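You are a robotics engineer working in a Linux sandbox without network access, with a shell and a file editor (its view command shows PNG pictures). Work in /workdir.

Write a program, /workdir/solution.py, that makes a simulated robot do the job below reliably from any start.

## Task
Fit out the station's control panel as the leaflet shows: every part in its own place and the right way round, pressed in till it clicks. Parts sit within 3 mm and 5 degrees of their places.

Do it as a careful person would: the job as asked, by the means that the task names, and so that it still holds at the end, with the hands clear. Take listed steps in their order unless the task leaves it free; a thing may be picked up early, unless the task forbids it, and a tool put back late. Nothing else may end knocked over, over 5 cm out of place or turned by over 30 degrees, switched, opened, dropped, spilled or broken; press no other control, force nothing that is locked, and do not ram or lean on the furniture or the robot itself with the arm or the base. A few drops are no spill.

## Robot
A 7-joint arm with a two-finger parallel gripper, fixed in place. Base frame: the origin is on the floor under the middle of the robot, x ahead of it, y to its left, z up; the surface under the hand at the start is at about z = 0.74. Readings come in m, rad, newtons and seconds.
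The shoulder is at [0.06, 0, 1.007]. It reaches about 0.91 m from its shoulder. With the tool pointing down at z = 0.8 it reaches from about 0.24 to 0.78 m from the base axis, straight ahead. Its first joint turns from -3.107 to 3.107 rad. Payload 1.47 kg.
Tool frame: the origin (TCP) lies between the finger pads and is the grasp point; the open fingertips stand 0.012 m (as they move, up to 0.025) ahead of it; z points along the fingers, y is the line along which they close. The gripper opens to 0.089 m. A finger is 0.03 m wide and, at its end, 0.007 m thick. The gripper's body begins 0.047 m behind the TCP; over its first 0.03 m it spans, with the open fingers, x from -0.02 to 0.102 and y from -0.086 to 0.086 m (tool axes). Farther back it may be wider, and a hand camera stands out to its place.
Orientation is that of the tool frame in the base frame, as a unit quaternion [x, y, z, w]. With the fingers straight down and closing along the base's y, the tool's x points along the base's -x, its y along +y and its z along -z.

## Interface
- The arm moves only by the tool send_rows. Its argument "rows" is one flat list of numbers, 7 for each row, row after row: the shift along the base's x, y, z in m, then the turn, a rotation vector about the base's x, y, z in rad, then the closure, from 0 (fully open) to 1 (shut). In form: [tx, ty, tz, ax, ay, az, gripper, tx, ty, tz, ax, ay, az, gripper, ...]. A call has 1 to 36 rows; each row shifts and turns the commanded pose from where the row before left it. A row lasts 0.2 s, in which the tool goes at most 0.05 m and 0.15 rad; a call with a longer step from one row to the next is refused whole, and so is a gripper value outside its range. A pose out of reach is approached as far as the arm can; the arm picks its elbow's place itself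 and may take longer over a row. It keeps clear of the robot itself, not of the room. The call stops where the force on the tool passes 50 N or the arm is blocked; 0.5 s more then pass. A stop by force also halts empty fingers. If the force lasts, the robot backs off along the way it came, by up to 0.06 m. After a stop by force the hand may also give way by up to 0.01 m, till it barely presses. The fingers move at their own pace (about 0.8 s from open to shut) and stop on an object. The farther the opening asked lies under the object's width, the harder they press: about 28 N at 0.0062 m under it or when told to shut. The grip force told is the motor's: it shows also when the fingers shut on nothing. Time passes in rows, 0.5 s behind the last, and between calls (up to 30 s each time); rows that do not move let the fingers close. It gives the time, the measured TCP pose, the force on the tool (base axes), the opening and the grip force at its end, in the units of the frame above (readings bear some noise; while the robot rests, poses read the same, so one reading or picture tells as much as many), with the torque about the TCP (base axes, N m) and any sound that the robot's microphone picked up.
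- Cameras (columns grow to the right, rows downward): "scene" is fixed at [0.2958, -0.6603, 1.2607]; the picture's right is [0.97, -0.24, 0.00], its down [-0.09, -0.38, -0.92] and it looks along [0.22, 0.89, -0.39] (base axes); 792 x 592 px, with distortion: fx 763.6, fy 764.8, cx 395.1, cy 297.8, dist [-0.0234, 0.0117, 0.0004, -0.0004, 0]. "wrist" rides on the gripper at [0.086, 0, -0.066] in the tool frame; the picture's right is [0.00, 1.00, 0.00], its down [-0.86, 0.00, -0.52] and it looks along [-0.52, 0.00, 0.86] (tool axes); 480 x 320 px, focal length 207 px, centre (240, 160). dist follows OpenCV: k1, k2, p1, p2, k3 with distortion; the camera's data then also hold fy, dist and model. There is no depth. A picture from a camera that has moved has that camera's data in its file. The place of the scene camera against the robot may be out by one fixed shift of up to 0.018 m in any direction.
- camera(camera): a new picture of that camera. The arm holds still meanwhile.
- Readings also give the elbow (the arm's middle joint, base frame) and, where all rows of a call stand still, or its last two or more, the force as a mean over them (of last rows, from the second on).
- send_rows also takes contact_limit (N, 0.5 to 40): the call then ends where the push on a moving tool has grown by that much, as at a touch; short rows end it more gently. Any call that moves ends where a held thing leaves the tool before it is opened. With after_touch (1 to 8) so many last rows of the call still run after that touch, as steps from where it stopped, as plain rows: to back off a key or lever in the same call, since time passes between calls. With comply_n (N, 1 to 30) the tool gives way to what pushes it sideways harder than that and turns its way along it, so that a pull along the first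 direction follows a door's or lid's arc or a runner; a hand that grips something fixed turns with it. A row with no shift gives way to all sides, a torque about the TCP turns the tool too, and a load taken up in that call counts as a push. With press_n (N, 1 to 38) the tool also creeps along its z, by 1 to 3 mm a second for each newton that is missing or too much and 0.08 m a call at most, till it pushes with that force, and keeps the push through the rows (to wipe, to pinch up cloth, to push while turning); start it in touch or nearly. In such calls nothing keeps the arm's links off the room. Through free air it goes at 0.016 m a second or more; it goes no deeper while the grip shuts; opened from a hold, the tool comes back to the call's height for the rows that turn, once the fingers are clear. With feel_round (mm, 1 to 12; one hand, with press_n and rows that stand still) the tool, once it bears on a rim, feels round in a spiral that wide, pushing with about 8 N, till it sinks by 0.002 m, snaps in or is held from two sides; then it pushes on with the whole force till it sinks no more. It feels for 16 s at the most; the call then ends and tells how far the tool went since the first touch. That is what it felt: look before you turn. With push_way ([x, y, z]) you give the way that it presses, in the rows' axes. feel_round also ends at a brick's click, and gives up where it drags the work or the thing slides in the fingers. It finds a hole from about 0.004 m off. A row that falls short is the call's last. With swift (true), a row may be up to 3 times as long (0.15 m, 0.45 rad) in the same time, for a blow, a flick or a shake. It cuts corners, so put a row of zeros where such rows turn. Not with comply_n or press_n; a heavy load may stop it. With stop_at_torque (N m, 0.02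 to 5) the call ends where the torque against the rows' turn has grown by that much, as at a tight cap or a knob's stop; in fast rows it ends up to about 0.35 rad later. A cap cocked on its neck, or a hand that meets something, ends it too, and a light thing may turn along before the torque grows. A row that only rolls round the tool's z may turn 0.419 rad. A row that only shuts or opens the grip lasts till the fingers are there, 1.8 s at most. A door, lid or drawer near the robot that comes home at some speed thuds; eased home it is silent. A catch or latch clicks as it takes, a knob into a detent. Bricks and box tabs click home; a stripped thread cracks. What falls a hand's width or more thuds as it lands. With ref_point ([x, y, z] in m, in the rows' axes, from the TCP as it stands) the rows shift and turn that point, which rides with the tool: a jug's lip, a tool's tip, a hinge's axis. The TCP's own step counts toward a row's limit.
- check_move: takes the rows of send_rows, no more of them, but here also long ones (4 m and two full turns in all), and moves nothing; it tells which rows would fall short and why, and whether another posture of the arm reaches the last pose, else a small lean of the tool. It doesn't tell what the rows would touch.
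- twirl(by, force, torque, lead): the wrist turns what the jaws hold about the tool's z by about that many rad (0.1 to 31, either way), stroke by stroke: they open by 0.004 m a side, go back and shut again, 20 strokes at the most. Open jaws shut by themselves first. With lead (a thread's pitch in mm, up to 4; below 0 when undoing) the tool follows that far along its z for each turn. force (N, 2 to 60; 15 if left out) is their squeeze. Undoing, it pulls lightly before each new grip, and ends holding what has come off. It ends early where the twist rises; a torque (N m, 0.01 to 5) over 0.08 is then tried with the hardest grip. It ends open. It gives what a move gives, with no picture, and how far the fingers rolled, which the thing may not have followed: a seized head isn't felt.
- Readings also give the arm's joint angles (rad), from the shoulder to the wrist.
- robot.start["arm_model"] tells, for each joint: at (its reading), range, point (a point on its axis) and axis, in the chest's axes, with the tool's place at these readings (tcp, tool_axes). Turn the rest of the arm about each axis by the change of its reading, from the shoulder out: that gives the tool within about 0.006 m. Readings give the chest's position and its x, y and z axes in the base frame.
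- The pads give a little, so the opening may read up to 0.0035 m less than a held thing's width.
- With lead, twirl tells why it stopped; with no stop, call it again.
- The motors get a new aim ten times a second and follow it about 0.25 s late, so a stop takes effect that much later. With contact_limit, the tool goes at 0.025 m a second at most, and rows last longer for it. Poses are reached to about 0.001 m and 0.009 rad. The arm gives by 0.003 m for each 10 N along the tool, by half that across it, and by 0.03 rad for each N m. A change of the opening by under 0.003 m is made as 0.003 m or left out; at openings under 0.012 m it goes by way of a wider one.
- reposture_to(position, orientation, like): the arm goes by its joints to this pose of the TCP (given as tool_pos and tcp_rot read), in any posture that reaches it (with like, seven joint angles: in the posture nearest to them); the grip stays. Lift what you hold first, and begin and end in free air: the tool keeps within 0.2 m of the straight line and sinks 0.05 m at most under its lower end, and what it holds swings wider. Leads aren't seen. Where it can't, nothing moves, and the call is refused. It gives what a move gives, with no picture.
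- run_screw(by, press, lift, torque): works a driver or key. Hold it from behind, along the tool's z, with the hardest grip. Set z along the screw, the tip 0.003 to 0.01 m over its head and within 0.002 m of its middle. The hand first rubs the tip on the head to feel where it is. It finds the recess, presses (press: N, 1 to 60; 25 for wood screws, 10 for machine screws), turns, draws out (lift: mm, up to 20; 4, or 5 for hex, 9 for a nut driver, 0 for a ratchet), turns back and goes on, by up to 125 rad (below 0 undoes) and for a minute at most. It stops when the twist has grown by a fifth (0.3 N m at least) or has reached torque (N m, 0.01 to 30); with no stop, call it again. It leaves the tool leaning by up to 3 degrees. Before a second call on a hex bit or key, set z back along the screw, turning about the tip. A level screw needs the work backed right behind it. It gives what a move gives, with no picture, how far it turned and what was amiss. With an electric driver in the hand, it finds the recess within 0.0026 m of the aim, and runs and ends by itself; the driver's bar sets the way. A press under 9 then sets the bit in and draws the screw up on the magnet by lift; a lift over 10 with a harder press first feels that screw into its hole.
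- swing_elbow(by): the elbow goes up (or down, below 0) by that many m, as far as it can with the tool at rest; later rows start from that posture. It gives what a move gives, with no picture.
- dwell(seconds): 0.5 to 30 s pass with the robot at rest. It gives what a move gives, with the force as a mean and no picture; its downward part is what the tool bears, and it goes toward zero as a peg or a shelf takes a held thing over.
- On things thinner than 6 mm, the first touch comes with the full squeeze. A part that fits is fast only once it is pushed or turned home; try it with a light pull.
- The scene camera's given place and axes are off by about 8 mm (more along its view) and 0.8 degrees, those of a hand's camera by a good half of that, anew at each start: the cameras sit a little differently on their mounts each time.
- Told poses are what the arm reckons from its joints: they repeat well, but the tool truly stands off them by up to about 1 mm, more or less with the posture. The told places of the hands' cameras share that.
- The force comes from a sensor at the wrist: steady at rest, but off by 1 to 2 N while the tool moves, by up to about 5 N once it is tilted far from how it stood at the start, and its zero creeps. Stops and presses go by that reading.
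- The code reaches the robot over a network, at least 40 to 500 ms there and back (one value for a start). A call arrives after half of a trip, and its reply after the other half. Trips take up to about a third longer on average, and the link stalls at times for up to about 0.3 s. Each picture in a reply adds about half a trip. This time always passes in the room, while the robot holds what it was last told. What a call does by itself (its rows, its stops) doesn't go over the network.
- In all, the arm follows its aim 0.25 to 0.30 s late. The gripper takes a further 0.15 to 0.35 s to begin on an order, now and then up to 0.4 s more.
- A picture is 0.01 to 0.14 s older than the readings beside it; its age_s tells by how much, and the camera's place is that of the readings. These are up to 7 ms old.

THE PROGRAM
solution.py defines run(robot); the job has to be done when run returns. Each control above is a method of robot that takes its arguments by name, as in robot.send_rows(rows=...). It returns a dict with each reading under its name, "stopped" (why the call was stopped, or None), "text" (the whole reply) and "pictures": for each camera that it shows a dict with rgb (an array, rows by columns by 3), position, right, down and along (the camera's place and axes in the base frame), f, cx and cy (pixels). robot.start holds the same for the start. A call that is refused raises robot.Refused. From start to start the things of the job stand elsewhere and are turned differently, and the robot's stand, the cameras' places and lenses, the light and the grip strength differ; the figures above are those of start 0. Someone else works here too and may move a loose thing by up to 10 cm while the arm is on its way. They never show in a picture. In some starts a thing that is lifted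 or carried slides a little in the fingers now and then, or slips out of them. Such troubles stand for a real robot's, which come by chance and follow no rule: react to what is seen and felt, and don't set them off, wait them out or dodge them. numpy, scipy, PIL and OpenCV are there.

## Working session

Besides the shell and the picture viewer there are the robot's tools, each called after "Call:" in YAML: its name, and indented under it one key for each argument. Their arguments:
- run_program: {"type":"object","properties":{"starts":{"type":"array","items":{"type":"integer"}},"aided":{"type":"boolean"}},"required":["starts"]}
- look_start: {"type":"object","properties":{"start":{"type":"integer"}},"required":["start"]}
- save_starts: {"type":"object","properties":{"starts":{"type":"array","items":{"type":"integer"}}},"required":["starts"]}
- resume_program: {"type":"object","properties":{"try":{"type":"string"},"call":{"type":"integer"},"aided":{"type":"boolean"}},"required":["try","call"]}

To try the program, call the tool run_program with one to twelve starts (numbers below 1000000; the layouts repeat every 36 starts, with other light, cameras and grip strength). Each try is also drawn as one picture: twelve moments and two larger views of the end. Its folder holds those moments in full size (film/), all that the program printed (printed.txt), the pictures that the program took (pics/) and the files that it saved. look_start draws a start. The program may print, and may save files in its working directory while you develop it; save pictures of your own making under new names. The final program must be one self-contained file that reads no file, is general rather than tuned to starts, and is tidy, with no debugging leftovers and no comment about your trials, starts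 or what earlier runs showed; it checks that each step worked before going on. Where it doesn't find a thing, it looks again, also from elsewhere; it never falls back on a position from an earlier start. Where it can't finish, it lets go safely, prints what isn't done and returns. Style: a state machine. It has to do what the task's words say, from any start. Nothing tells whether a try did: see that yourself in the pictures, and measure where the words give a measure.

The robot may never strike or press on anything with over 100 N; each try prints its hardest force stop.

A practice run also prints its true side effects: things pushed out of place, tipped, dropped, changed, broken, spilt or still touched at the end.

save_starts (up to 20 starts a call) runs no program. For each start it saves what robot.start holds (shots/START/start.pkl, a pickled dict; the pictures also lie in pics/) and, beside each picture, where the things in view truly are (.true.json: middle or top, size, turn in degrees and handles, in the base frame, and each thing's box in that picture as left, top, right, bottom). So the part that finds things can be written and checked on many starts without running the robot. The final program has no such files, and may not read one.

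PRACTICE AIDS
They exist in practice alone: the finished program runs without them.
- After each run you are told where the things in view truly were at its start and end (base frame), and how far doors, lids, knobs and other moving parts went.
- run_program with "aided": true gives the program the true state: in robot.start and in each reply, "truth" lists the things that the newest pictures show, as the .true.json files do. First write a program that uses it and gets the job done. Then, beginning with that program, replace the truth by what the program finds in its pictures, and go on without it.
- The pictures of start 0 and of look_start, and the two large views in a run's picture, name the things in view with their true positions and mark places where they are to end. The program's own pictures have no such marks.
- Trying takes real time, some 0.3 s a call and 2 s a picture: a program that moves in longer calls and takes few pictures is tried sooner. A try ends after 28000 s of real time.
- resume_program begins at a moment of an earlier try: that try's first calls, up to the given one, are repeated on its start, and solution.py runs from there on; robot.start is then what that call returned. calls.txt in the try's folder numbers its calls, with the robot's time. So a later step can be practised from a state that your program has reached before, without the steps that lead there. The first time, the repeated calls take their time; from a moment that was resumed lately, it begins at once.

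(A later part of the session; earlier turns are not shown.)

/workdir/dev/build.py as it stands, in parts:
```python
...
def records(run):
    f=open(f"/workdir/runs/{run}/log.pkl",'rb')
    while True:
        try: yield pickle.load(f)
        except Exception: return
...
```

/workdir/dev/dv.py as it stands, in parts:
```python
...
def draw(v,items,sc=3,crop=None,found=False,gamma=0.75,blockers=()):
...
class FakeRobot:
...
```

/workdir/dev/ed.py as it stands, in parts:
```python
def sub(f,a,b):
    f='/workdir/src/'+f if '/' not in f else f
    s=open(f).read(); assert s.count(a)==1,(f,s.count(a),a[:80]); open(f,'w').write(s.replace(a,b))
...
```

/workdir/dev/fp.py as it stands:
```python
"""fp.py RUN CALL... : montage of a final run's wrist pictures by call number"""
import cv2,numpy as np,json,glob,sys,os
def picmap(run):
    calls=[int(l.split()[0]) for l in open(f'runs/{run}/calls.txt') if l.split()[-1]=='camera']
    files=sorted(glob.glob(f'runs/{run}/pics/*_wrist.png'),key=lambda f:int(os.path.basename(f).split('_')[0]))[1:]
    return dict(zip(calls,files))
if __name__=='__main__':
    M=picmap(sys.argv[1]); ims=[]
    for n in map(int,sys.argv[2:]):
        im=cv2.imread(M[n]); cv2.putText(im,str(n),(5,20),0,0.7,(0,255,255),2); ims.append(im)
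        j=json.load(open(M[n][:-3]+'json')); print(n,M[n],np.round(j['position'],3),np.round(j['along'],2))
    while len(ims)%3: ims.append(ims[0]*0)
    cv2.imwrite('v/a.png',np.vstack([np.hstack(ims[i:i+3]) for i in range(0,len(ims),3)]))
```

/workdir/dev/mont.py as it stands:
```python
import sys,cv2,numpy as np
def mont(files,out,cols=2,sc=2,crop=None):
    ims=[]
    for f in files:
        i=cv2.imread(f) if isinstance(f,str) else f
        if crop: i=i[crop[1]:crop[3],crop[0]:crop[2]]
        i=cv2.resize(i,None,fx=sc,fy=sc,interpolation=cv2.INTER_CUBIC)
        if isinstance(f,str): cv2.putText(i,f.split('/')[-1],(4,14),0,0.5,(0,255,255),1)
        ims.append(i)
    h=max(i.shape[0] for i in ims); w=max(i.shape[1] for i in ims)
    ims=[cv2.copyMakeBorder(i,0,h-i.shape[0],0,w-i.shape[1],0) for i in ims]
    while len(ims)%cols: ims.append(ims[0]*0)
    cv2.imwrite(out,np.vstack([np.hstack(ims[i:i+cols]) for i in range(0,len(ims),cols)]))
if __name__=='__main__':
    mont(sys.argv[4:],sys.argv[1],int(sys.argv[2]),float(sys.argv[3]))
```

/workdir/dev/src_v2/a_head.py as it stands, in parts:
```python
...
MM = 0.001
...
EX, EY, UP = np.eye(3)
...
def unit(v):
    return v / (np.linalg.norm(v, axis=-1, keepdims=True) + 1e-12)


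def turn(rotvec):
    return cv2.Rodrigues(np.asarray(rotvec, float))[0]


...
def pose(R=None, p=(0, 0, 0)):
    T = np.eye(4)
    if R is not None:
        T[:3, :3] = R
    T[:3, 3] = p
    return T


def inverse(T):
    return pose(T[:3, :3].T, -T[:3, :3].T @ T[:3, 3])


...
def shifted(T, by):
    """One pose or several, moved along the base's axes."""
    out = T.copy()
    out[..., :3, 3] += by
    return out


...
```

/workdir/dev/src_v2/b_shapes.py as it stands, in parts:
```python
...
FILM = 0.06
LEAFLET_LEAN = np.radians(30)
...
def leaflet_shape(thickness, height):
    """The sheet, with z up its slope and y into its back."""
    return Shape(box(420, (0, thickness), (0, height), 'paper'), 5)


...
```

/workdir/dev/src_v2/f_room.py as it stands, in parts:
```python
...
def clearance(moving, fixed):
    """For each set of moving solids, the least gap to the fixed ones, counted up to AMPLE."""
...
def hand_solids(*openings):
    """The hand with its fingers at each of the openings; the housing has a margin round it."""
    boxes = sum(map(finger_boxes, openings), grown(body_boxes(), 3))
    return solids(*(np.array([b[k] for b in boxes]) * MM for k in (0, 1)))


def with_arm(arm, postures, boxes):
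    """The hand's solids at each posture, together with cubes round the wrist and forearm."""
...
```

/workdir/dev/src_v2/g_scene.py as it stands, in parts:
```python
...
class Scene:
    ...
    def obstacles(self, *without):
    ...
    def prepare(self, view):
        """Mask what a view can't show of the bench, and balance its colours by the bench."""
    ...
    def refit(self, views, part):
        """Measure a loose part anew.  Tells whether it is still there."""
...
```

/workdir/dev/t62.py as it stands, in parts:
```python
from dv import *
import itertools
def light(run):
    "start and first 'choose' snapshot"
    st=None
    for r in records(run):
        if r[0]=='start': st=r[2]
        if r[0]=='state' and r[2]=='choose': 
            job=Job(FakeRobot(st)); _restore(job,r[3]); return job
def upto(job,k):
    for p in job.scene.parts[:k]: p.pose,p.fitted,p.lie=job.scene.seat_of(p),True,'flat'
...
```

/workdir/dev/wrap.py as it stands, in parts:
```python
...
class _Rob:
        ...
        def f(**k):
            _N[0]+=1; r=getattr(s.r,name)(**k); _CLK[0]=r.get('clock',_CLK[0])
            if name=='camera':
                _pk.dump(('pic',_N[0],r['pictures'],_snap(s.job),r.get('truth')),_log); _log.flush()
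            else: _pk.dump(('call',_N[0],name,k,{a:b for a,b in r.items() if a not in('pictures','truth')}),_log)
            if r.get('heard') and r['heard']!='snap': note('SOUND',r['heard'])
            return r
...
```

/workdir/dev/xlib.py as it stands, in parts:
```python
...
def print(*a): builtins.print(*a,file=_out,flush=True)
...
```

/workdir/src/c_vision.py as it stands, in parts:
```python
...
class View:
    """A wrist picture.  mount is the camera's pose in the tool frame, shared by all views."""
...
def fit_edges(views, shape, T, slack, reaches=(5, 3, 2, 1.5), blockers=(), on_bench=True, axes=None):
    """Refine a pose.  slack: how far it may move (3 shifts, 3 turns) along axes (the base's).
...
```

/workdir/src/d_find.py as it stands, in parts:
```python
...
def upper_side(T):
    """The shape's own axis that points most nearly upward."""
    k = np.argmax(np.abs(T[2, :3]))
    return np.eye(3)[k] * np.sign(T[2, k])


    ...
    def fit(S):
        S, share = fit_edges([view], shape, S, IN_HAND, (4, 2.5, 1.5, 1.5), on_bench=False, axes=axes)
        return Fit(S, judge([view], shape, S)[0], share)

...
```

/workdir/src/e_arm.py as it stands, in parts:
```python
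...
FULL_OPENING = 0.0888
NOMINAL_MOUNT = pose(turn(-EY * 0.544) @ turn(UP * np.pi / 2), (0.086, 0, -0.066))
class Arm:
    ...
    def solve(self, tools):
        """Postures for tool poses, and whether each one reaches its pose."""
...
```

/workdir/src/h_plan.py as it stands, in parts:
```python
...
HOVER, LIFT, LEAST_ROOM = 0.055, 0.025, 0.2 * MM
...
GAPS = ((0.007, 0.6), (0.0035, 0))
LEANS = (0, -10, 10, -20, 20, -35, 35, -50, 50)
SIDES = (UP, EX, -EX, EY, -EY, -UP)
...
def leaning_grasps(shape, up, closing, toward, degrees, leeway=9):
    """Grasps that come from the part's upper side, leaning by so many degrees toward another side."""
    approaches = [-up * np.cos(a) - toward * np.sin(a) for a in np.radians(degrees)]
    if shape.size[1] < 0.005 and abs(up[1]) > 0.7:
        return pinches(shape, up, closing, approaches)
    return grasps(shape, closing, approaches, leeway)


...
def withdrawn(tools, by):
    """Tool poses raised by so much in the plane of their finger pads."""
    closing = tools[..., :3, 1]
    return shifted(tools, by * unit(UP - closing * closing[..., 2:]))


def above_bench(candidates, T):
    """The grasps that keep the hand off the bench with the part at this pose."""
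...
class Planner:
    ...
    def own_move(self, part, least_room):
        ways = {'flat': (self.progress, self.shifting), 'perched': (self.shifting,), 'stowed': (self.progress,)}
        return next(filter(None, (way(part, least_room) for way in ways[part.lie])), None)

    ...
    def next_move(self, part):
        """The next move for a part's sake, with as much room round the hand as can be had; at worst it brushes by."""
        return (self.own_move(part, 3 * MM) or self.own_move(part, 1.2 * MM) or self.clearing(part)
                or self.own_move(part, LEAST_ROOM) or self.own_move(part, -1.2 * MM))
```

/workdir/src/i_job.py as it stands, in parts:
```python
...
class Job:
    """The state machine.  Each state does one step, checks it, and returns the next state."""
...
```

```bash
cd /workdir && sed -i 's/^from dv import \*/from dv import *\nfrom dv import _restore/' dev/t62.py; python dev/t62.py 032_start109 024_start73
```

```text
032_start109 shoulder [ 0.0601 -0.      0.74  ] part [0.7828 0.365  0.7475] r 0.8112070075525284 [1. 0. 0.] leaflet [0.5835 0.5605 0.745 ] -1.0880411814454816
 in leaflet frame [0.2781 0.0741 0.0457]
(np.float64(0.6098544298396249), array([-0.9397, -0.342 ,  0.    ])) 1.1945860385894775
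   turn x [-0.48  0.72  0.5 ] z [-0.28  0.42 -0.87] 18 0 0 0.02 [ 0.29  1.21  0.    0.75  0.45  1.33 -2.  ]
   turn x [ 0.48 -0.72 -0.5 ] z [-0.28  0.42 -0.87] 18 0 0 0.02 [0.3  1.21 0.   0.75 0.46 1.33 1.16]
   turn x [-0.45  0.68  0.57] z [-0.32  0.48 -0.82] 14 0 0 0.02 [ 0.27  1.22  0.    0.75  0.52  1.37 -2.03]
   turn x [ 0.45 -0.68 -0.57] z [-0.32  0.48 -0.82] 14 0 0 0.02 [0.28 1.21 0.   0.75 0.52 1.37 1.12]
   turn x [-0.39  0.59  0.71] z [-0.39  0.59 -0.71] 6 0 0 0.02 [ 0.23  1.24  0.    0.75  0.64  1.45 -2.1 ]
   turn x [-0.32  0.48  0.82] z [-0.45  0.68 -0.57] 6 0 0 0.02 [ 0.19  1.26  0.    0.75  0.75  1.55 -2.16]
   turn x [-0.28  0.42  0.87] z [-0.48  0.72 -0.5 ] 4 0 0 0.02 [ 0.17  1.28  0.    0.75  0.8   1.59 -2.18]
   shift x [ 0.55 -0.83 -0.  ] z [-0.  0. -1.] 116 0 0 0.02 [0.47 1.16 0.   0.8  0.   1.14 1.45]
   shift x [-0.55  0.83  0.  ] z [-0.  0. -1.] 116 0 0 0.02 [ 0.43  1.17  0.    0.8   0.    1.14 -1.73]
   shift x [ 0.54 -0.82  0.17] z [ 0.1  -0.14 -0.98] 76 0 0 0.02 [ 0.51  1.16  0.    0.81 -0.17  1.12  1.56]
   shift x [-0.54  0.82 -0.17] z [ 0.1  -0.14 -0.98] 76 0 0 0.02 [ 0.48  1.17  0.    0.81 -0.17  1.12 -1.61]
   shift x [ 0.54 -0.82 -0.17] z [-0.1   0.14 -0.98] 76 0 0 0.02 [0.41 1.17 0.   0.78 0.16 1.19 1.34]
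   shift x [-0.54  0.82  0.17] z [-0.1   0.14 -0.98] 76 0 0 0.02 [ 0.38  1.18  0.    0.78  0.16  1.19 -1.83]
   shift x [ 0.52 -0.78  0.34] z [ 0.19 -0.29 -0.94] 48 0 0 0.0068 [ 0.56  1.17  0.    0.82 -0.35  1.13  1.68]
   shift x [-0.52  0.78 -0.34] z [ 0.19 -0.29 -0.94] 48 0 0 0.0068 [ 0.53  1.17  0.    0.81 -0.35  1.13 -1.49]
   shift x [ 0.52 -0.78 -0.34] z [-0.19  0.29 -0.94] 48 0 0 0.02 [0.36 1.19 0.   0.76 0.32 1.26 1.25]
   shift x [-0.52  0.78  0.34] z [-0.19  0.29 -0.94] 48 0 0 0.02 [ 0.34  1.19  0.    0.75  0.31  1.26 -1.92]
   shift x [ 0.45 -0.68  0.57] z [ 0.32 -0.48 -0.82] 26 0 0 -0.0046 [ 0.62  1.21  0.    0.81 -0.6   1.19  1.84]
   shift x [-0.45  0.68 -0.57] z [ 0.32 -0.48 -0.82] 26 0 0 -0.0045 [ 0.6   1.2   0.    0.81 -0.61  1.18 -1.32]
   shift x [ 0.45 -0.68 -0.57] z [-0.32  0.48 -0.82] 26 0 0 0.02 [0.29 1.22 0.   0.75 0.53 1.36 1.12]
   shift x [-0.45  0.68  0.57] z [-0.32  0.48 -0.82] 26 0 0 0.02 [ 0.27  1.22  0.    0.75  0.52  1.37 -2.03]
   shift x [ 0.35 -0.54  0.77] z [ 0.42 -0.64 -0.64] 20 0 0 -0.01 [ 0.69  1.26  0.    0.79 -0.84  1.29  1.98]
   shift x [-0.35  0.54  0.77] z [-0.42  0.64 -0.64] 20 0 0 0.02 [ 0.21  1.25  0.    0.75  0.7   1.5  -2.13]
   shift x [ 0.83  0.55 -0.  ] z [-0.  0. -1.] 174 0 0 0.02 [ 0.45  1.14  0.    0.85  0.    1.11 -0.14]
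   shift x [-0.83 -0.55  0.  ] z [-0.  0. -1.] 174 0 0 0.02 [ 0.46  1.18  0.    0.77 -0.01  1.16  2.65]
   shift x [0.82 0.54 0.17] z [ 0.14  0.1  -0.98] 120 0 0 0.0064 [ 0.44  1.49  0.    0.25  0.03  1.23 -0.15]
   shift x [-0.82 -0.54 -0.17] z [ 0.14  0.1  -0.98] 120 0 0 0.014 [0.45 1.15 0.   0.88 0.02 0.85 2.65]
   shift x [ 0.82  0.54 -0.17] z [-0.14 -0.1  -0.98] 120 0 0 0.02 [ 0.46  1.17  0.    0.75 -0.02  1.35 -0.12]
   shift x [-0.82 -0.54  0.17] z [-0.14 -0.1  -0.98] 120 0 0 0.02 [ 0.46  1.18  0.    0.75 -0.03  1.35  2.65]
   shift x [0.78 0.52 0.34] z [ 0.29  0.19 -0.94] 78 22 22 0.0036 [ 0.44  1.22  0.    0.8   0.07  0.77 -0.19]
   shift x [-0.78 -0.52 -0.34] z [ 0.29  0.19 -0.94] 78 0 0 0.0042 [0.44 1.51 0.   0.25 0.05 1.03 2.65]
   shift x [ 0.78  0.52 -0.34] z [-0.29 -0.19 -0.94] 78 0 0 0.02 [ 0.46  1.17  0.    0.75 -0.03  1.52 -0.11]
   shift x [-0.78 -0.52  0.34] z [-0.29 -0.19 -0.94] 78 0 0 0.02 [ 0.47  1.17  0.    0.75 -0.04  1.51  2.65]
   shift x [0.68 0.45 0.57] z [ 0.48  0.32 -0.82] 52 6 6 0.002 [ 0.45  1.07  0.    1.21  0.3   0.35 -0.4 ]
   shift x [-0.68 -0.45 -0.57] z [ 0.48  0.32 -0.82] 52 0 0 0.0014 [0.45 1.19 0.   1.   0.22 0.36 2.65]
   shift x [ 0.68  0.45 -0.57] z [-0.48 -0.32 -0.82] 52 0 0 0.02 [ 0.47  1.16  0.    0.75 -0.05  1.73 -0.1 ]
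   shift x [-0.68 -0.45  0.57] z [-0.48 -0.32 -0.82] 52 0 0 0.02 [ 0.48  1.16  0.    0.75 -0.06  1.72  2.65]
   shift x [0.54 0.35 0.77] z [ 0.64  0.42 -0.64] 42 0 0 -0.0423 [ 0.53  1.05  0.    1.23  1.69  0.35 -1.72]
   shift x [-0.54 -0.35  0.77] z [-0.64 -0.42 -0.64] 42 0 0 0.02 [ 0.49  1.17  0.    0.75 -0.08  1.88  2.65]
024_start73 shoulder [ 0.0603 -0.      0.74  ] part [0.7831 0.3626 0.7475] r 0.8102171039460777 [1. 0. 0.] leaflet [0.5857 0.5597 0.745 ] -1.0865626353489666
 in leaflet frame [0.2788 0.0716 0.0442]
(np.float64(1.0936122047238626), array([-0.9397, -0.342 ,  0.    ])) 0.9567837715148926
   turn x [-0.48  0.72  0.5 ] z [-0.28  0.42 -0.87] 18 0 0 0.02 [ 0.29  1.21  0.    0.75  0.45  1.33 -2.  ]
   turn x [ 0.48 -0.72 -0.5 ] z [-0.28  0.42 -0.87] 18 0 0 0.02 [0.3  1.21 0.   0.75 0.46 1.33 1.15]
   turn x [-0.45  0.68  0.57] z [-0.32  0.48 -0.82] 14 0 0 0.02 [ 0.27  1.22  0.    0.75  0.52  1.37 -2.03]
   turn x [ 0.45 -0.68 -0.57] z [-0.32  0.48 -0.82] 14 0 0 0.02 [0.28 1.21 0.   0.75 0.52 1.37 1.11]
   turn x [-0.39  0.59  0.71] z [-0.39  0.59 -0.71] 6 0 0 0.02 [ 0.23  1.24  0.    0.75  0.64  1.46 -2.1 ]
   turn x [-0.32  0.48  0.82] z [-0.45  0.68 -0.57] 6 0 0 0.02 [ 0.19  1.26  0.    0.75  0.75  1.55 -2.16]
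   turn x [-0.28  0.42  0.87] z [-0.48  0.72 -0.5 ] 4 0 0 0.02 [ 0.17  1.28  0.    0.75  0.8   1.6  -2.18]
   shift x [ 0.55 -0.83 -0.  ] z [-0.  0. -1.] 116 0 0 0.02 [ 0.46  1.16  0.    0.81 -0.    1.14  1.45]
   shift x [-0.55  0.83  0.  ] z [-0.  0. -1.] 116 0 0 0.02 [ 0.43  1.17  0.    0.8  -0.    1.14 -1.73]
   shift x [ 0.54 -0.82  0.17] z [ 0.1  -0.14 -0.98] 76 0 0 0.02 [ 0.51  1.16  0.    0.82 -0.17  1.12  1.56]
   shift x [-0.54  0.82 -0.17] z [ 0.1  -0.14 -0.98] 76 0 0 0.02 [ 0.48  1.16  0.    0.81 -0.17  1.12 -1.61]
   shift x [ 0.54 -0.82 -0.17] z [-0.1   0.14 -0.98] 76 0 0 0.02 [0.41 1.17 0.   0.79 0.16 1.19 1.34]
   shift x [-0.54  0.82  0.17] z [-0.1   0.14 -0.98] 76 0 0 0.02 [ 0.38  1.18  0.    0.78  0.16  1.19 -1.83]
   shift x [ 0.52 -0.78  0.34] z [ 0.19 -0.29 -0.94] 48 0 0 0.0082 [ 0.56  1.17  0.    0.82 -0.35  1.13  1.67]
   shift x [-0.52  0.78 -0.34] z [ 0.19 -0.29 -0.94] 48 0 0 0.0082 [ 0.53  1.17  0.    0.81 -0.35  1.12 -1.49]
   shift x [ 0.52 -0.78 -0.34] z [-0.19  0.29 -0.94] 48 0 0 0.02 [0.36 1.19 0.   0.76 0.32 1.26 1.25]
   shift x [-0.52  0.78  0.34] z [-0.19  0.29 -0.94] 48 0 0 0.02 [ 0.33  1.19  0.    0.75  0.31  1.26 -1.92]
   shift x [ 0.45 -0.68  0.57] z [ 0.32 -0.48 -0.82] 26 0 0 -0.0034 [ 0.62  1.2   0.    0.81 -0.61  1.18  1.84]
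   shift x [-0.45  0.68 -0.57] z [ 0.32 -0.48 -0.82] 26 0 0 -0.0033 [ 0.6   1.2   0.    0.81 -0.61  1.18 -1.32]
   shift x [ 0.45 -0.68 -0.57] z [-0.32  0.48 -0.82] 26 0 0 0.02 [0.29 1.22 0.   0.75 0.52 1.37 1.12]
   shift x [-0.45  0.68  0.57] z [-0.32  0.48 -0.82] 26 0 0 0.02 [ 0.27  1.22  0.    0.75  0.52  1.37 -2.03]
   shift x [ 0.35 -0.54  0.77] z [ 0.42 -0.64 -0.64] 20 0 0 -0.0089 [ 0.68  1.26  0.    0.79 -0.85  1.29  1.98]
   shift x [-0.35  0.54  0.77] z [-0.42  0.64 -0.64] 20 0 0 0.02 [ 0.21  1.25  0.    0.75  0.7   1.5  -2.13]
   shift x [0.83 0.55 0.  ] z [-0.  0. -1.] 174 0 0 0.02 [ 0.45  1.14  0.    0.85 -0.    1.11 -0.14]
   shift x [-0.83 -0.55 -0.  ] z [-0.  0. -1.] 174 0 0 0.02 [ 0.45  1.18  0.    0.77 -0.01  1.16  2.65]
   shift x [0.82 0.54 0.17] z [ 0.14  0.1  -0.98] 122 0 0 0.0083 [ 0.44  1.49  0.    0.25  0.03  1.23 -0.15]
   shift x [-0.82 -0.54 -0.17] z [ 0.14  0.1  -0.98] 122 0 0 0.0158 [0.45 1.15 0.   0.88 0.02 0.85 2.65]
   shift x [ 0.82  0.54 -0.17] z [-0.14 -0.1  -0.98] 122 0 0 0.02 [ 0.45  1.17  0.    0.75 -0.02  1.35 -0.13]
   shift x [-0.82 -0.54  0.17] z [-0.14 -0.1  -0.98] 122 0 0 0.02 [ 0.46  1.18  0.    0.75 -0.03  1.35  2.65]
   shift x [0.78 0.52 0.34] z [ 0.29  0.19 -0.94] 78 26 24 0.0043 [ 0.44  1.21  0.    0.82  0.07  0.77 -0.19]
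   shift x [-0.78 -0.52 -0.34] z [ 0.29  0.19 -0.94] 78 0 0 0.0048 [0.44 1.46 0.   0.35 0.05 0.98 2.65]
   shift x [ 0.78  0.52 -0.34] z [-0.29 -0.19 -0.94] 78 0 0 0.02 [ 0.46  1.17  0.    0.75 -0.03  1.52 -0.12]
   shift x [-0.78 -0.52  0.34] z [-0.29 -0.19 -0.94] 78 0 0 0.02 [ 0.47  1.17  0.    0.75 -0.04  1.51  2.65]
   shift x [0.68 0.45 0.57] z [ 0.48  0.32 -0.82] 52 6 6 0.0026 [ 0.45  1.07  0.    1.22  0.3   0.35 -0.4 ]
   shift x [-0.68 -0.45 -0.57] z [ 0.48  0.32 -0.82] 52 0 0 0.002 [0.45 1.18 0.   1.   0.23 0.36 2.65]
   shift x [ 0.68  0.45 -0.57] z [-0.48 -0.32 -0.82] 52 0 0 0.02 [ 0.47  1.17  0.    0.75 -0.05  1.73 -0.11]
   shift x [-0.68 -0.45  0.57] z [-0.48 -0.32 -0.82] 52 0 0 0.02 [ 0.48  1.16  0.    0.75 -0.07  1.72  2.65]
   shift x [0.54 0.35 0.77] z [ 0.64  0.42 -0.64] 42 0 0 -0.0409 [ 0.53  1.04  0.    1.23  1.7   0.35 -1.73]
   shift x [-0.54 -0.35  0.77] z [-0.64 -0.42 -0.64] 42 0 0 0.02 [ 0.49  1.17  0.    0.75 -0.08  1.88  2.65]
```

```bash
cd /workdir && head -30 runs/032_start109/out.txt | cut -c1-170; head -60 runs/031_start109/calls.txt | awk '{printf "%s:%s  ",$1,$4} END{print ""}'; cat runs/031_start109/pics/005_wrist.json; grep -n "class View" -A42 src/c_vision.py
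```

```text
#0 find_panel t=0 real=0
    panel [0.435 0.427 0.74] 0.73
#4 survey t=7 real=5
    travel 1 [0 0.007] [0.97 0.28 0.6 1.98 -0.27 0.59 0.19]
    travel 1 [0 0.011] [0.87 0.42 0.42 1.87 -0.35 0.4 0.23]
    travel 1 [0.001 0.004] [0.75 -0.29 0.48 2.56 0.27 0.51 -0.2]
    travel 1 [0 0.005] [0.49 0.21 0.36 2.04 -0.14 0.56 0.09]
    travel 1 [0.001 0.005] [0.35 -0.37 0.15 2.65 0.1 0.52 -0.07]
    travel 1 [0 0.004] [0.29 0.42 0.13 1.73 -0.08 0.65 0.05]
    travel 1 [0.001 0.006] [0.08 0.14 0 2.12 0.01 0.54 -0]
    survey 0.80
#23 find_leaflet t=35 real=21
    leaflet 8002.49 0.99 [0.018 0.2 0.005] -0.31
#23 calibrate t=35 real=23
    travel 1 [0 0.004] [0.66 0.36 0.12 1.87 -0.05 0.92 1.64]
    travel 1 [0 0.005] [1.13 0.52 0.1 1.69 -0.53 1.13 2.15]
    travel 1 [0 0.005] [0.5 0.38 0.41 1.88 -0.18 0.92 0.13]
    travel 1 [0 0.005] [-0.13 0.63 0.76 1.76 0.02 1.02 -1.83]
    travel 1 [0.001 0.004] [0.67 0.41 0.34 1.82 -0.17 0.94 -1.49]
    calibrate 0.85 [0.43 0.431 0.739]
#34 find_parts t=56 real=35
    flat? processor module [0.234 0.617 0.76] [1 0 0] 2.01 0.85
    flat? power module [0.181 0.435 0.76] [1 0 0] 2.01 0.84
    flat? input module [0.215 0.562 0.753] [1 0 0] 2.66 0.88
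    flat? output module [0.231 0.82 0.754] [1 0 0] 2.68 0.86
    flat? analogue module [0.135 0.496 0.753] [1 0 0] 2.55 0.84
    flat? end module [0.165 0.665 0.752] [1 0 0] 2.62 0.89
    flat? relay 1 [0.552 0.164 0.75] [1 0 0] 2.48 0.82
    flat? relay 2 [0.579 0.152 0.75] [1 0 0] 2.32 0.86
    flat? relay 3 [0.709 0.127 0.75] [1 0 0] 2.47 0.84
1:send_rows  2:reposture_to  3:send_rows  4:camera  5:send_rows  6:camera  7:swing_elbow  8:swing_elbow  9:swing_elbow  10:swing_elbow  11:swing_elbow  12:send_rows  13:camera  14:send_rows  15:camera  16:send_rows  17:camera  18:send_rows  19:camera  20:send_rows  21:camera  22:send_rows  23:camera  24:send_rows  25:camera  26:send_rows  27:camera  28:send_rows  29:camera  30:send_rows  31:camera  32:swing_elbow  33:send_rows  34:camera  35:send_rows  36:camera  37:send_rows  38:send_rows  39:send_rows  40:send_rows  41:camera  42:send_rows  43:send_rows  44:send_rows  45:send_rows  46:swing_elbow  47:send_rows  48:camera  49:send_rows  50:send_rows  51:send_rows  52:send_rows  53:camera  54:send_rows  55:camera  56:send_rows  57:send_rows  58:send_rows  59:send_rows  60:send_rows  
{"position": [0.5568, 0.1543, 1.1998], "right": [0.2984, -0.9544, -0.0], "down": [-0.936, -0.2926, 0.1957], "along": [-0.1867, -0.0585, -0.9807], "f": 207.1, "cx": 240.0, "cy": 160.0, "age_s": 0.089}40:class View:
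41-    """A wrist picture.  mount is the camera's pose in the tool frame, shared by all views."""
42-
43-    def __init__(self, picture, tool, opening, mount):
44-        self.f, self.centre = picture['f'], np.array([picture['cx'], picture['cy']]) - 0.5
45-        self.raw = np.asarray(picture['rgb'], np.float32)
46-        self.image = self.raw
47-        self.height, self.width = self.raw.shape[:2]
48-        self.tool, self.opening, self.mount = tool, opening, mount
49-        self.hand = (Shape(grown(finger_boxes(opening), 1), 50), tool)
50-        self.pixels = np.indices((self.width, self.height)).T
51-        self.code = self.blind = self.bare = self.ground = self.top = None
52-
53-    @property
54-    def camera(self):
55-        return self.tool @ self.mount
56-
57-    def balance(self, gain):
58-        """Scale the channels so that the bench has its usual colour, and bin the colours; burnt-out ones are white."""
59-        self.image = self.raw * np.float32(gain)
60-        colours = np.where(np.all(self.raw > BURNT_OUT, 2, keepdims=True), 0.9 * PALETTE[WHITE], self.image)
61-        bins = np.clip(np.rint((opponent(colours) - BIN_LOW) / BIN_SIZE), 0, BIN_COUNT - 1).astype(int)
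62-        self.code = np.ravel_multi_index(bins.transpose(2, 0, 1), BIN_COUNT)
63-
64-    def silhouettes(self, shape, T):
65-        """Outline, colour and top height of each box of a shape, the lowest first."""
66-        corners = carry(T, shape.corners[shape.bulky])
67-        pixels, depth = self.project(corners)
68-        tops = corners[..., 2].max(1)
69-        for i in np.argsort(tops):
70-            if depth[i].min() > 0.005:
71-                yield cv2.convexHull(np.rint(pixels[i]).astype(np.int32)), int(shape.colour[shape.bulky[i]]), tops[i]
72-
73-    def expect(self, things):
74-        """Note what each pixel would show if there were only these things (shape, pose)."""
75-        self.ground, self.top = self.bare.copy(), np.zeros(self.bare.shape, np.float32)
76-        for shape, T in sorted(things, key=lambda thing: carry(thing[1], thing[0].corners)[..., 2].max()):
77-            for outline, colour, top in self.silhouettes(shape, T):
78-                cv2.fillConvexPoly(self.ground, outline, colour)
79-                cv2.fillConvexPoly(self.top, outline, float(top))
80-
81-    def evidence(self, points, colours):
82-        """How much better these colours at these points explain the picture than what is expected there.
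```

```bash
cd /workdir && cat > dev/rp.py <<'E'
"""offline replay of a final run's first pictures"""
from dv import *
from fp import picmap
from t62 import light,upto
def load(f,mount):
    j=json.load(open(f[:-3]+'json')); j['rgb']=cv2.imread(f)[...,::-1]
    R=np.array([j['right'],j['down'],j['along']]).T; u,_,vt=np.linalg.svd(R)
    return View(j,pose(u@vt,j['position'])@inverse(NOMINAL_MOUNT),FULL_OPENING,mount)
def replay(run,like):
    st=next(records(like))[2]; job=Job(FakeRobot(st)); M=picmap(run); it=iter(M.values())
    job.travel=job.rise=lambda *a:None; job.hand.reposture=lambda *a:True
    job.hand.picture=lambda:load(next(it),job.hand.mount)
    s=job.find_panel
    while s.__name__!='choose': s=s()
    return job,M
E
cat > dev/t63.py <<'E'
from rp import *
job,M=replay('031_start109','032_start109')
s=job.scene; upto(job,15); part=s.parts[15]
print(part.pose,part.middle,upper_side(part.pose)); print(s.leaflet, s.bench)
m=job.planner.next_move(part); print(m)
for n in 549,551:
    v=s.prepare(load(M[n],job.hand.mount)); s.refit([v],part); print(part.middle); print(job.planner.next_move(part) is not None)
pickle.dump((s.panel,s.leaflet,s.bench,s.holder,[p.pose for p in s.parts]),open('dev/s109.pkl','wb'))
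E
python dev/t63.py | cut -c1-200
```

```text
panel [0.435, 0.427, 0.74] 0.732
survey 0.863
leaflet 7928.279 0.69 [0.022, 0.183, 0.005] -0.306
calibrate 0.863 [0.429, 0.43, 0.74]
flat? processor module [0.233, 0.617, 0.761] [1.0, 0.0, 0.0] 2.035 0.855
flat? power module [0.18, 0.434, 0.761] [1.0, 0.0, 0.0] 2.047 0.843
flat? input module [0.214, 0.561, 0.754] [1.0, 0.0, 0.0] 2.676 0.896
flat? output module [0.23, 0.82, 0.754] [1.0, 0.0, 0.0] 2.683 0.855
flat? analogue module [0.134, 0.495, 0.754] [1.0, 0.0, 0.0] 2.527 0.863
flat? end module [0.165, 0.665, 0.752] [1.0, 0.0, 0.0] 2.603 0.898
flat? relay 1 [0.578, 0.151, 0.75] [1.0, 0.0, 0.0] 2.296 0.847
flat? relay 2 [0.708, 0.127, 0.75] [1.0, 0.0, 0.0] 2.513 0.838
flat? relay 3 [0.544, 0.262, 0.751] [1.0, 0.0, 0.0] 2.367 0.852
flat? relay 4 [0.551, 0.164, 0.751] [1.0, 0.0, 0.0] 2.482 0.834
flat? terminal block of the power module [0.271, 0.305, 0.748] [1.0, 0.0, 0.0] 2.594 0.863
flat? terminal block of the input module [0.791, 0.271, 0.748] [1.0, 0.0, 0.0] 2.886 0.927
flat? terminal block of the output module [0.619, 0.286, 0.748] [1.0, 0.0, 0.0] 2.536 0.863
flat? terminal block of the analogue module [0.59, 0.194, 0.748] [1.0, 0.0, 0.0] 2.797 0.87
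holder [0.385, 0.244, 0.74] 0.646 [2.594, 0.003] [2.195, 0.001]
flat? purple fuse carrier [0.782, 0.365, 0.747] [1.0, 0.0, 0.0] 2.607 0.938
flat? yellow fuse carrier [0.476, 0.14, 0.747] [1.0, 0.0, 0.0] 2.568 0.907
flat? white fuse carrier [0.609, 0.336, 0.747] [1.0, 0.0, 0.0] 2.141 0.72
flat? white fuse carrier [0.609, 0.336, 0.747] [1.0, 0.0, 0.0] 2.141 0.72
[[ 0.0001 -0.837   0.5472  0.7823]
 [-0.0001 -0.5472 -0.837   0.3646]
 [ 1.      0.     -0.0001  0.7475]
 [ 0.      0.      0.      1.    ]] [0.7891 0.3542 0.7475] [1. 0. 0.]
[[ 0.4633  0.7675  0.4431  0.5738]
 [-0.8862  0.4012  0.2316  0.5455]
 [ 0.     -0.5     0.866   0.745 ]
 [ 0.      0.      0.      1.    ]] [[-0.2349  0.745 ]
 [ 0.7491 -0.239 ]
 [ 1.1361  0.148 ]
 [ 0.1521  1.132 ]]
None
refit purple fuse carrier flat [0.001, 0.006] [1.0, 0.0, 0.0] 2.657 0.841
[0.7889 0.3537 0.7475]
False
refit purple fuse carrier flat [0.0, 0.018] [1.0, 0.0, 0.0] 2.633 0.876
[0.789  0.3539 0.7476]
False
```

```bash
cd /workdir && for f in runs/02[2-6]_*/out.txt; do n=${f#runs/}; n=${n%/out.txt}; s=${n#*start}; echo "$((s%36)) $n $(grep '^    leaflet' $f | tr '\n' ' ')"; done | sort -n | cut -c1-150; grep -n "def fit_edges" -A32 src/c_vision.py; grep -n "LEAFLET_LEAN\|^FILM" src/*.py
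```

```text
0 024_start72     leaflet 7032.25 0.98 [-0.025 0.219 0.005] -0.16 
1 024_start73     leaflet 8162.50 0.99 [0.018 0.202 0.005] -0.30 
2 024_start74     leaflet 9260.59 0.99 [-0.049 0.181 0.005] 0.01413 
3 024_start75     leaflet 9038.91 0.93 [-0.153 0.182 0.005] -0.31 
4 024_start76     leaflet 6572.73 1.00 [-0.05 0.211 0.005] 0.08087 
5 024_start77     leaflet 8194.88 0.97 [-0.016 0.165 0.005] -0.11 
6 024_start78     leaflet 9593.31 0.86 [-0.113 0.13 0.005] 0.006066 
7 024_start79     leaflet 10554.65 0.95 [-0.001 0.137 0.005] -0.03758 
8 025_start80     leaflet 6755.12 1.00 [-0.047 0.211 0.005] -0.01605 
9 025_start81     leaflet 7081.50 0.99 [0.042 0.204 0.005] -0.05908 
9 026_start81     leaflet 7052.89 0.99 [0.042 0.203 0.005] -0.05471 
10 025_start82     leaflet 8808.88 0.99 [0.004 0.197 0.005] -0.10 
11 025_start83     leaflet 10205.54 0.98 [-0.12 0.172 0.005] -0.0005466 
12 025_start84     leaflet 6739.04 0.99 [0.008 0.222 0.005] -0.15 
13 025_start85     leaflet 7644.36 0.99 [-0.028 0.219 0.005] 0.003919 
14 025_start86     leaflet 8111.34 0.99 [-0.007 0.205 0.005] -0.03513 
15 025_start87     leaflet 9195.88 0.96 [0.027 0.198 0.005] 0.05895 
16 025_start88     leaflet 8730.75 0.97 [0.121 0.203 0.005] 0.01646 
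17 025_start89     leaflet 9751.65 0.99 [-0.008 0.194 0.005] 0.15 
18 025_start90     leaflet 9723.63 0.99 [0.045 0.193 0.005] 0.23 
19 025_start91     leaflet 9350.56 0.99 [-0.088 0.192 0.005] 0.22 
20 026_start92     leaflet 7357.16 1.00 [0.021 0.218 0.005] -0.19 
21 022_start57 
21 026_start93     leaflet 11366.27 0.97 [-0.1 0.13 0.005] 0.12 
22 022_start58 
22 026_start94     leaflet 7394.11 1.00 [0.061 0.222 0.005] 0.17 
23 022_start59 
23 026_start95     leaflet 7086.82 0.96 [-0.064 0.111 0.005] 0.01113 
24 022_start60 
24 026_start96     leaflet 9606.51 0.88 [0.032 0.172 0.005] 0.06961 
25 022_start61 
25 026_start97     leaflet 8324.89 0.96 [0.077 0.191 0.005] -0.05544 
26 022_start62 
26 026_start98     leaflet 9140.69 0.99 [-0.089 0.151 0.005] 0.01465 
27 022_start63 
27 026_start99     leaflet 8059.54 0.97 [0.097 0.203 0.005] -0.009678 
28 022_start64 
28 026_start100     leaflet 8173.59 0.99 [-0.031 0.186 0.005] -0.04595 
29 022_start65 
29 026_start101     leaflet 5514.83 0.99 [-0.014 0.22 0.005] 0.16 
30 022_start66 
30 026_start102     leaflet 9941.49 0.99 [-0.023 0.182 0.005] -0.00777 
31 022_start67 
32 022_start68 
32 023_start68     leaflet 8555.39 0.99 [-0.053 0.18 0.005] -0.01572 
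32 024_start68     leaflet 8566.61 0.99 [-0.052 0.18 0.005] -0.01848 
33 024_start69     leaflet 8924.67 0.99 [-0.114 0.196 0.005] -0.01927 
34 024_start70     leaflet 7500.41 1.00 [0.147 0.19 0.005] 0.24 
35 024_start71     leaflet 10031.37 0.99 [-0.087 0.176 0.005] 0.04233 
208:def fit_edges(views, shape, T, slack, reaches=(5, 3, 2, 1.5), blockers=(), on_bench=True, axes=None):
209-    """Refine a pose.  slack: how far it may move (3 shifts, 3 turns) along axes (the base's).
210-
211-    Returns the pose and the share of the expected edges that the pictures bear out.
212-    """
213-    basis = np.kron(np.eye(2), np.eye(3) if axes is None else axes)
214-    prior = basis @ np.diag(1 / np.square(slack)) @ basis.T
215-    moved, share = np.zeros(6), 0.0
216-    for reach in reaches:
217-        outlines = [o for o in (Outline(v, shape, T, blockers, on_bench) for v in views) if len(o.points) > 5]
218-        if not outlines:
219-            return T, 0.0
220-        for outline in outlines:
221-            outline.search(T, reach)
222-        trust = np.concatenate([o.trust for o in outlines])
223-        for _ in range(3):
224-            errors, world, gradient = (np.concatenate(a) for a in zip(*(o.errors(T) for o in outlines)))
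225-            pivot = carry(T, shape.middle)
226-            J = np.c_[gradient, np.cross(world - pivot, gradient)]
227-            w = trust * robust(errors, 1.2 * reach)
228-            step = -np.linalg.solve(J.T @ (J * w[:, None]) + prior, J.T @ (w * errors) + prior @ moved)
229-            T, moved = nudged(T, step, pivot), moved + step
230-        share = np.sum(trust * robust(errors, 2.0)) / sum(o.weight.sum() for o in outlines)
231-    return T, float(share)
232-
233-
234-def fit_mount(views, shape, T, mount, reaches):
235-    """Refine a level thing's pose together with the camera's mount, which is changed in place.
236-
237-    The thing's height is left alone until the search has narrowed.
238-    """
239-    share = 0.0
240-    for reach in reaches:
src/b_shapes.py:14:FILM = 0.06
src/b_shapes.py:15:LEAFLET_LEAN = np.radians(30)
src/d_find.py:114:            best = score, T @ pose(turn(-EX * LEAFLET_LEAN), grid[row + 60, column + 5])
```

```bash
cd /workdir && cat > dev/t64.py <<'E'
from rp import *
import dv
job,M=replay('031_start109','032_start109')
s=job.scene; upto(job,15); part=s.parts[15]
up=upper_side(part.pose)
for lean in (10,13,15,17,20,25,30,35):
  for closing in (EY,UP):
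    c=above_bench(leaning_grasps(part.shape,up,closing,np.cross(up,closing),(lean,-lean),21),part.pose)
    tools=part.pose@np.array([g.tool for g in c])
    q,ok=job.arm.solve(tools); ok&=job.arm.solve(withdrawn(tools,HOVER))[1]
    if not ok.any(): continue
    ob=s.obstacles(part)
    rooms=[(clearance(with_arm(job.arm,q[i:i+1],hand_solids(g.opening,g.width)),ob)[0],i) for i,g in enumerate(c) if ok[i]]
    r,i=max(rooms); b=with_arm(job.arm,q[i:i+1],hand_solids(c[i].opening,c[i].width))[0]
    per=clearance(b[:,None],ob)
    print(lean,closing,ok.sum(),round(r,4),'box',np.argmin(per),np.round(np.sort(per)[:4],4),np.argsort(per)[:4],c[i].hold,q[i].round(2))
# leaflet fits
views=[s.prepare(load(f,job.hand.mount)) for f in list(M.values())[:8]]
L=s.leaflet; s.leaflet=None; views=[s.prepare(v) for v in views]
for dy in (-0.03,-0.015,0,0.015,0.03):
    T0=shifted(L,dy*unit(L[:3,1]*(1,1,0)))
    T, share = fit_edges(views, leaflet_shape(FILM, 297), T0, (0.01, 0.01, 1e-5, 1e-5, 1e-5, 0.03), (8, 5, 3, 2))
    print(dy,share,(inverse(s.panel)@T)[:3,3])
E
python dev/t64.py | grep -v "^flat" | cut -c1-200
```

```text
panel [0.435, 0.427, 0.74] 0.732
survey 0.863
leaflet 7928.279 0.69 [0.022, 0.183, 0.005] -0.306
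calibrate 0.863 [0.429, 0.43, 0.74]
holder [0.385, 0.244, 0.74] 0.646 [2.594, 0.003] [2.195, 0.001]
17 [0. 0. 1.] 6 -0.0053 box 10 [-0.0053 -0.0019  0.0053  0.0053] [10 20  1  2] 0.20819715466566446 [ 0.44  1.3   0.    0.64  0.05  0.91 -0.17]
20 [0. 0. 1.] 24 -0.0053 box 10 [-0.0053 -0.0018  0.0054  0.0056] [10 20  1  2] 0.3607257743127307 [ 0.44  1.22  0.    0.81  0.07  0.77 -0.18]
25 [0. 0. 1.] 62 -0.0052 box 10 [-0.0052 -0.0018  0.0057  0.0057] [10 20  1  0] 0.6098544298396249 [ 0.44  1.15  0.    0.98  0.11  0.58 -0.22]
30 [0. 0. 1.] 60 -0.0049 box 10 [-0.0049 -0.0014  0.0062  0.0062] [10 20  0  1] 0.6081971546656645 [ 0.44  1.1   0.    1.12  0.17  0.41 -0.27]
35 [0. 0. 1.] 6 -0.0069 box 10 [-0.0069 -0.0035  0.0042  0.0044] [10 20  0  1] 0.008197154665664397 [ 0.45  1.18  0.    1.    0.21  0.36 -0.31]
-0.03 0.1988197165736806 [0.0117 0.161  0.0053]
-0.015 0.6433843742641411 [0.0166 0.1723 0.0053]
0 0.6996805097239188 [0.0213 0.183  0.0053]
0.015 0.696355675244388 [0.0214 0.1832 0.0053]
0.03 0.34267437540411294 [0.0343 0.2131 0.0053]
```

```bash
cd /workdir && cat > dev/t65.py <<'E'
from rp import *
job,M=replay('031_start109','032_start109')
s=job.scene
L=s.leaflet; s.leaflet=None
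views=[s.prepare(load(f,job.hand.mount)) for f in list(M.values())[:8]]
L2=light('032_start109').scene.leaflet
for T0 in L,L2:
    T, share = fit_edges(views, leaflet_shape(FILM, 297), T0, (0.01, 0.01, 1e-5, 1e-5, 1e-5, 0.03), (8, 5, 3, 2))
    print(share,T0[:3,3],T[:3,3])
    T, share = fit_edges(views, leaflet_shape(FILM, 297), T0, (0.01, 0.01, 1e-5, 1e-5, 1e-5, 0.03), (3, 2))
    print(share,T0[:3,3],T[:3,3])
ims=[draw(v,[(leaflet_shape(FILM,297),L),(leaflet_shape(FILM,297),L2)],sc=2) for v in views]
mont([ims[i] for i in (0,2,4,6)],'v/a.png',2,0.8)
E
rm -f v/a.png; python dev/t65.py | grep -v "^flat" | cut -c1-200
```

```text
panel [0.435, 0.427, 0.74] 0.732
survey 0.863
leaflet 7928.279 0.69 [0.022, 0.183, 0.005] -0.306
calibrate 0.863 [0.429, 0.43, 0.74]
holder [0.385, 0.244, 0.74] 0.646 [2.594, 0.003] [2.195, 0.001]
0.7000523676147031 [0.5738 0.5455 0.745 ] [0.5738 0.545  0.745 ]
0.6993574720907952 [0.5738 0.5455 0.745 ] [0.5738 0.545  0.745 ]
0.985143838786498 [0.5835 0.5605 0.745 ] [0.5837 0.5601 0.745 ]
0.9850202560278181 [0.5835 0.5605 0.745 ] [0.5837 0.5601 0.745 ]
```

View /workdir/v/a.png

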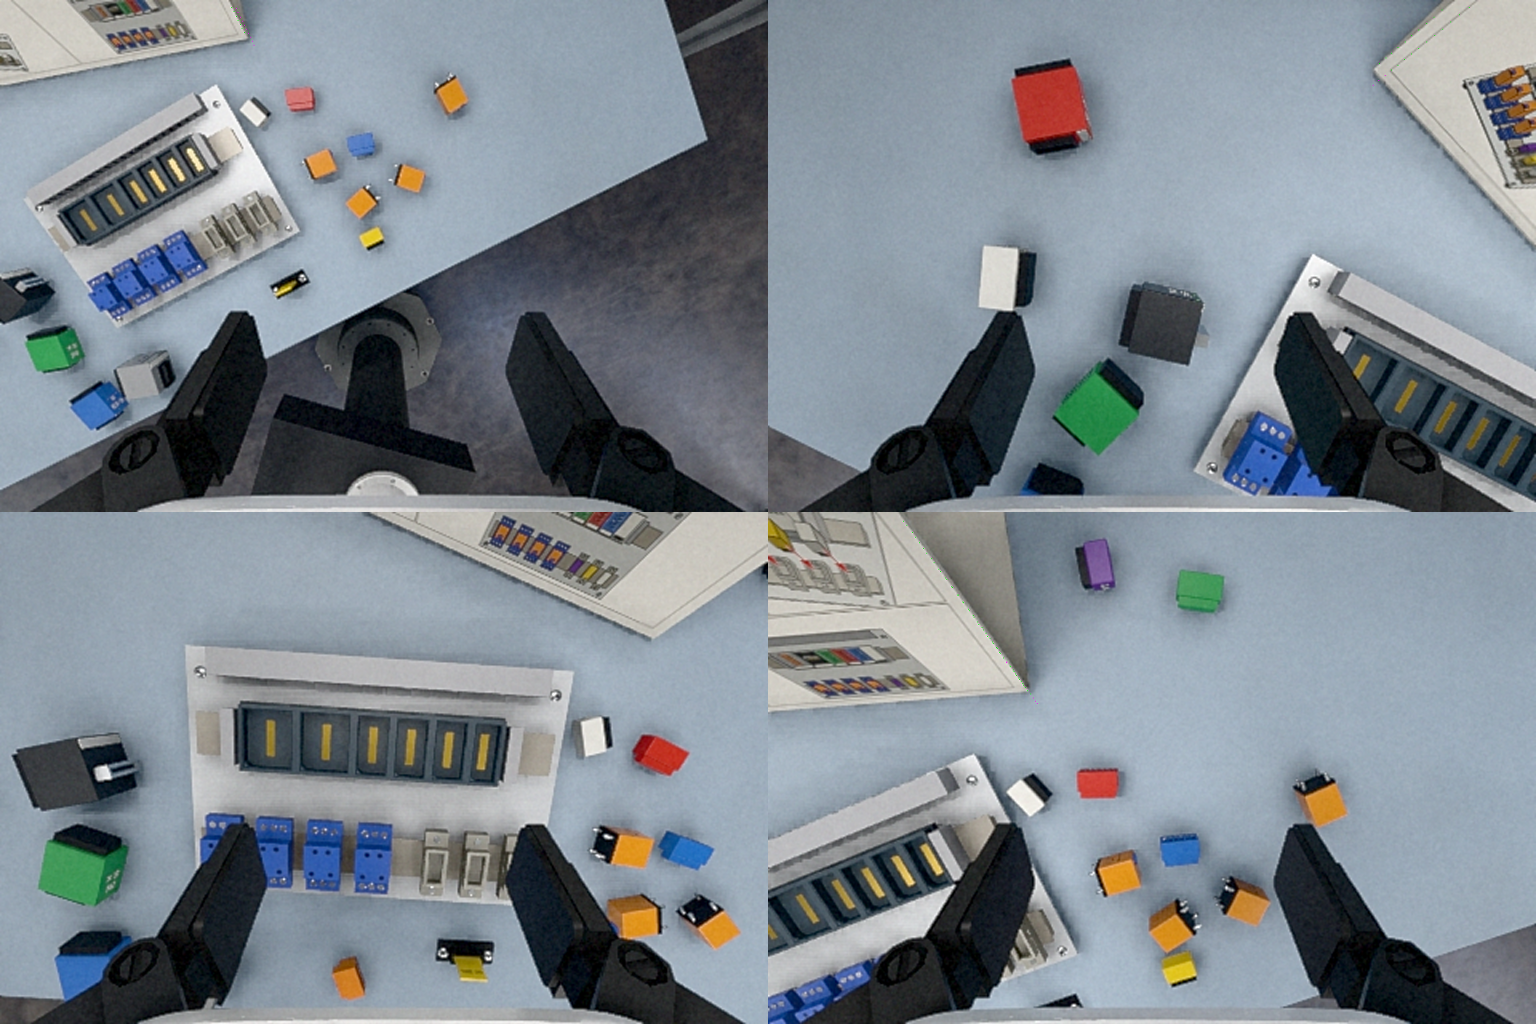

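```bash
cd /workdir && python - <<'E'
import sys; sys.path.insert(0,'dev')
from ed import sub
sub('d_find.py','''            best = score, T @ pose(turn(-EX * LEAFLET_LEAN), grid[row + 60, column + 5])
    T, share = fit_edges(views, leaflet_shape(FILM, 297), best[1], (0.01, 0.01, 1e-5, 1e-5, 1e-5, 0.03), (8, 5, 3, 2))
''','''            best = score, T @ pose(None, grid[row + 60, column + 5])
    sheet, slack = leaflet_shape(FILM, 297), (0.01, 0.01, 1e-5, 1e-5, 1e-5, 0.03)
    fits = [fit_edges(views, sheet, best[1] @ pose(turn(-EX * LEAFLET_LEAN), (x, y, 0)), slack, (8, 5, 3, 2))
            for x, y in itertools.product((0, -0.012, 0.012), repeat=2)]
    T, share = max(fits, key=lambda fit: fit[1])
''')
sub('h_plan.py','LEANS = (0, -10, 10, -20, 20, -35, 35, -50, 50)','LEANS = (0, -10, 10, -20, 20, -27, 27, -35, 35, -50, 50)')
E
cat > dev/t66.py <<'E'
from rp import *
import dv
out=[]
def note(*a):
    if a[0] in('leaflet','calibrate','survey'): out.append(' '.join(str(np.round(x,3)) if not isinstance(x,str) else x for x in a))
dv.note=note
for run in sys.argv[1:]:
    out.clear(); t=time.time()
    try: job,M=replay(run,'032_start109')
    except Exception as e: print(run,'ERR',repr(e)); continue
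    print(run,out,round(time.time()-t))
E
python dev/t66.py 031_start109 031_start103 031_start104 031_start110 031_start111 2>&1 | cut -c1-250
```

```text
031_start109 ['survey 0.863', 'leaflet 7928.279 0.989 [0.018 0.201 0.005] -0.305', 'calibrate 0.863 [0.429 0.43  0.74 ]'] 15
031_start103 ['survey 0.845', 'leaflet 10770.693 0.997 [-0.136  0.168  0.005] -0.149', 'calibrate 0.84 [ 0.509 -0.001  0.74 ]'] 22
031_start104 ['survey 0.795', 'leaflet 9054.469 0.991 [-0.052  0.181  0.005] -0.018', 'calibrate 0.793 [0.465 0.466 0.74 ]'] 25
031_start110 ['survey 0.804', 'leaflet 9126.866 0.994 [-0.049  0.183  0.005] 0.01', 'calibrate 0.796 [0.429 0.431 0.74 ]'] 22
031_start111 ['survey 0.871', 'leaflet 8576.345 0.991 [-0.161  0.191  0.005] -0.316', 'calibrate 0.869 [ 0.508 -0.101  0.74 ]'] 14
```

```bash
cd /workdir && cat > dev/t67.py <<'E'
from t62 import *
import dv
dv.note=lambda *a:None
runs={}
for d in sorted(glob.glob('runs/02[4-6]_*')): runs[int(d.split('start')[1])%36]=os.path.basename(d)
for k in sorted(runs):
    if k%2!=int(sys.argv[1]): continue
    job=light(runs[k]); s=job.scene; P=job.planner; res=[]
    for i,part in enumerate(s.parts):
        if part.pose is None: res.append(f'{i}:lost'); upto(job,i+1); continue
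        r=np.linalg.norm((part.middle-s.shoulder)[:2])
        tier=next((t for t in (8,5,3,1.2,0.2,-1.2) if P.own_move(part,t*MM)),None)
        if tier!=8: res.append(f'{part.name[:22]} r={r:.2f} tier={tier}')
        upto(job,i+1)
    print(k,runs[k],res,flush=True)
E
nproc; (python dev/t67.py 0 > /tmp/t67a.txt 2>&1 &  python dev/t67.py 1 > /tmp/t67b.txt 2>&1; wait); cat /tmp/t67a.txt /tmp/t67b.txt | sort -n | cut -c1-330
```

```text
2
0 024_start72 []
1 024_start73 ['purple fuse carrier r=0.81 tier=3']
2 024_start74 []
3 024_start75 ['memory card r=0.35 tier=5']
4 024_start76 []
5 024_start77 []
6 024_start78 []
7 024_start79 []
8 025_start80 []
9 026_start81 []
10 025_start82 []
11 025_start83 []
12 025_start84 []
13 025_start85 []
14 025_start86 []
15 025_start87 []
16 025_start88 []
17 025_start89 []
18 025_start90 []
19 025_start91 []
20 026_start92 ['yellow fuse carrier r=0.64 tier=3']
21 026_start93 ['memory card r=0.36 tier=5']
22 026_start94 []
23 026_start95 []
24 026_start96 ['relay 2 r=0.42 tier=5', 'purple fuse carrier r=0.64 tier=-1.2', 'white fuse carrier r=0.66 tier=1.2']
25 026_start97 []
26 026_start98 []
27 026_start99 ['relay 4 r=0.68 tier=5']
28 026_start100 ['yellow fuse carrier r=0.71 tier=5']
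29 026_start101 ['yellow fuse carrier r=0.62 tier=1.2']
30 026_start102 ['yellow fuse carrier r=0.70 tier=1.2']
32 024_start68 []
33 024_start69 []
34 024_start70 []
35 024_start71 ['memory card r=0.39 tier=5']
```

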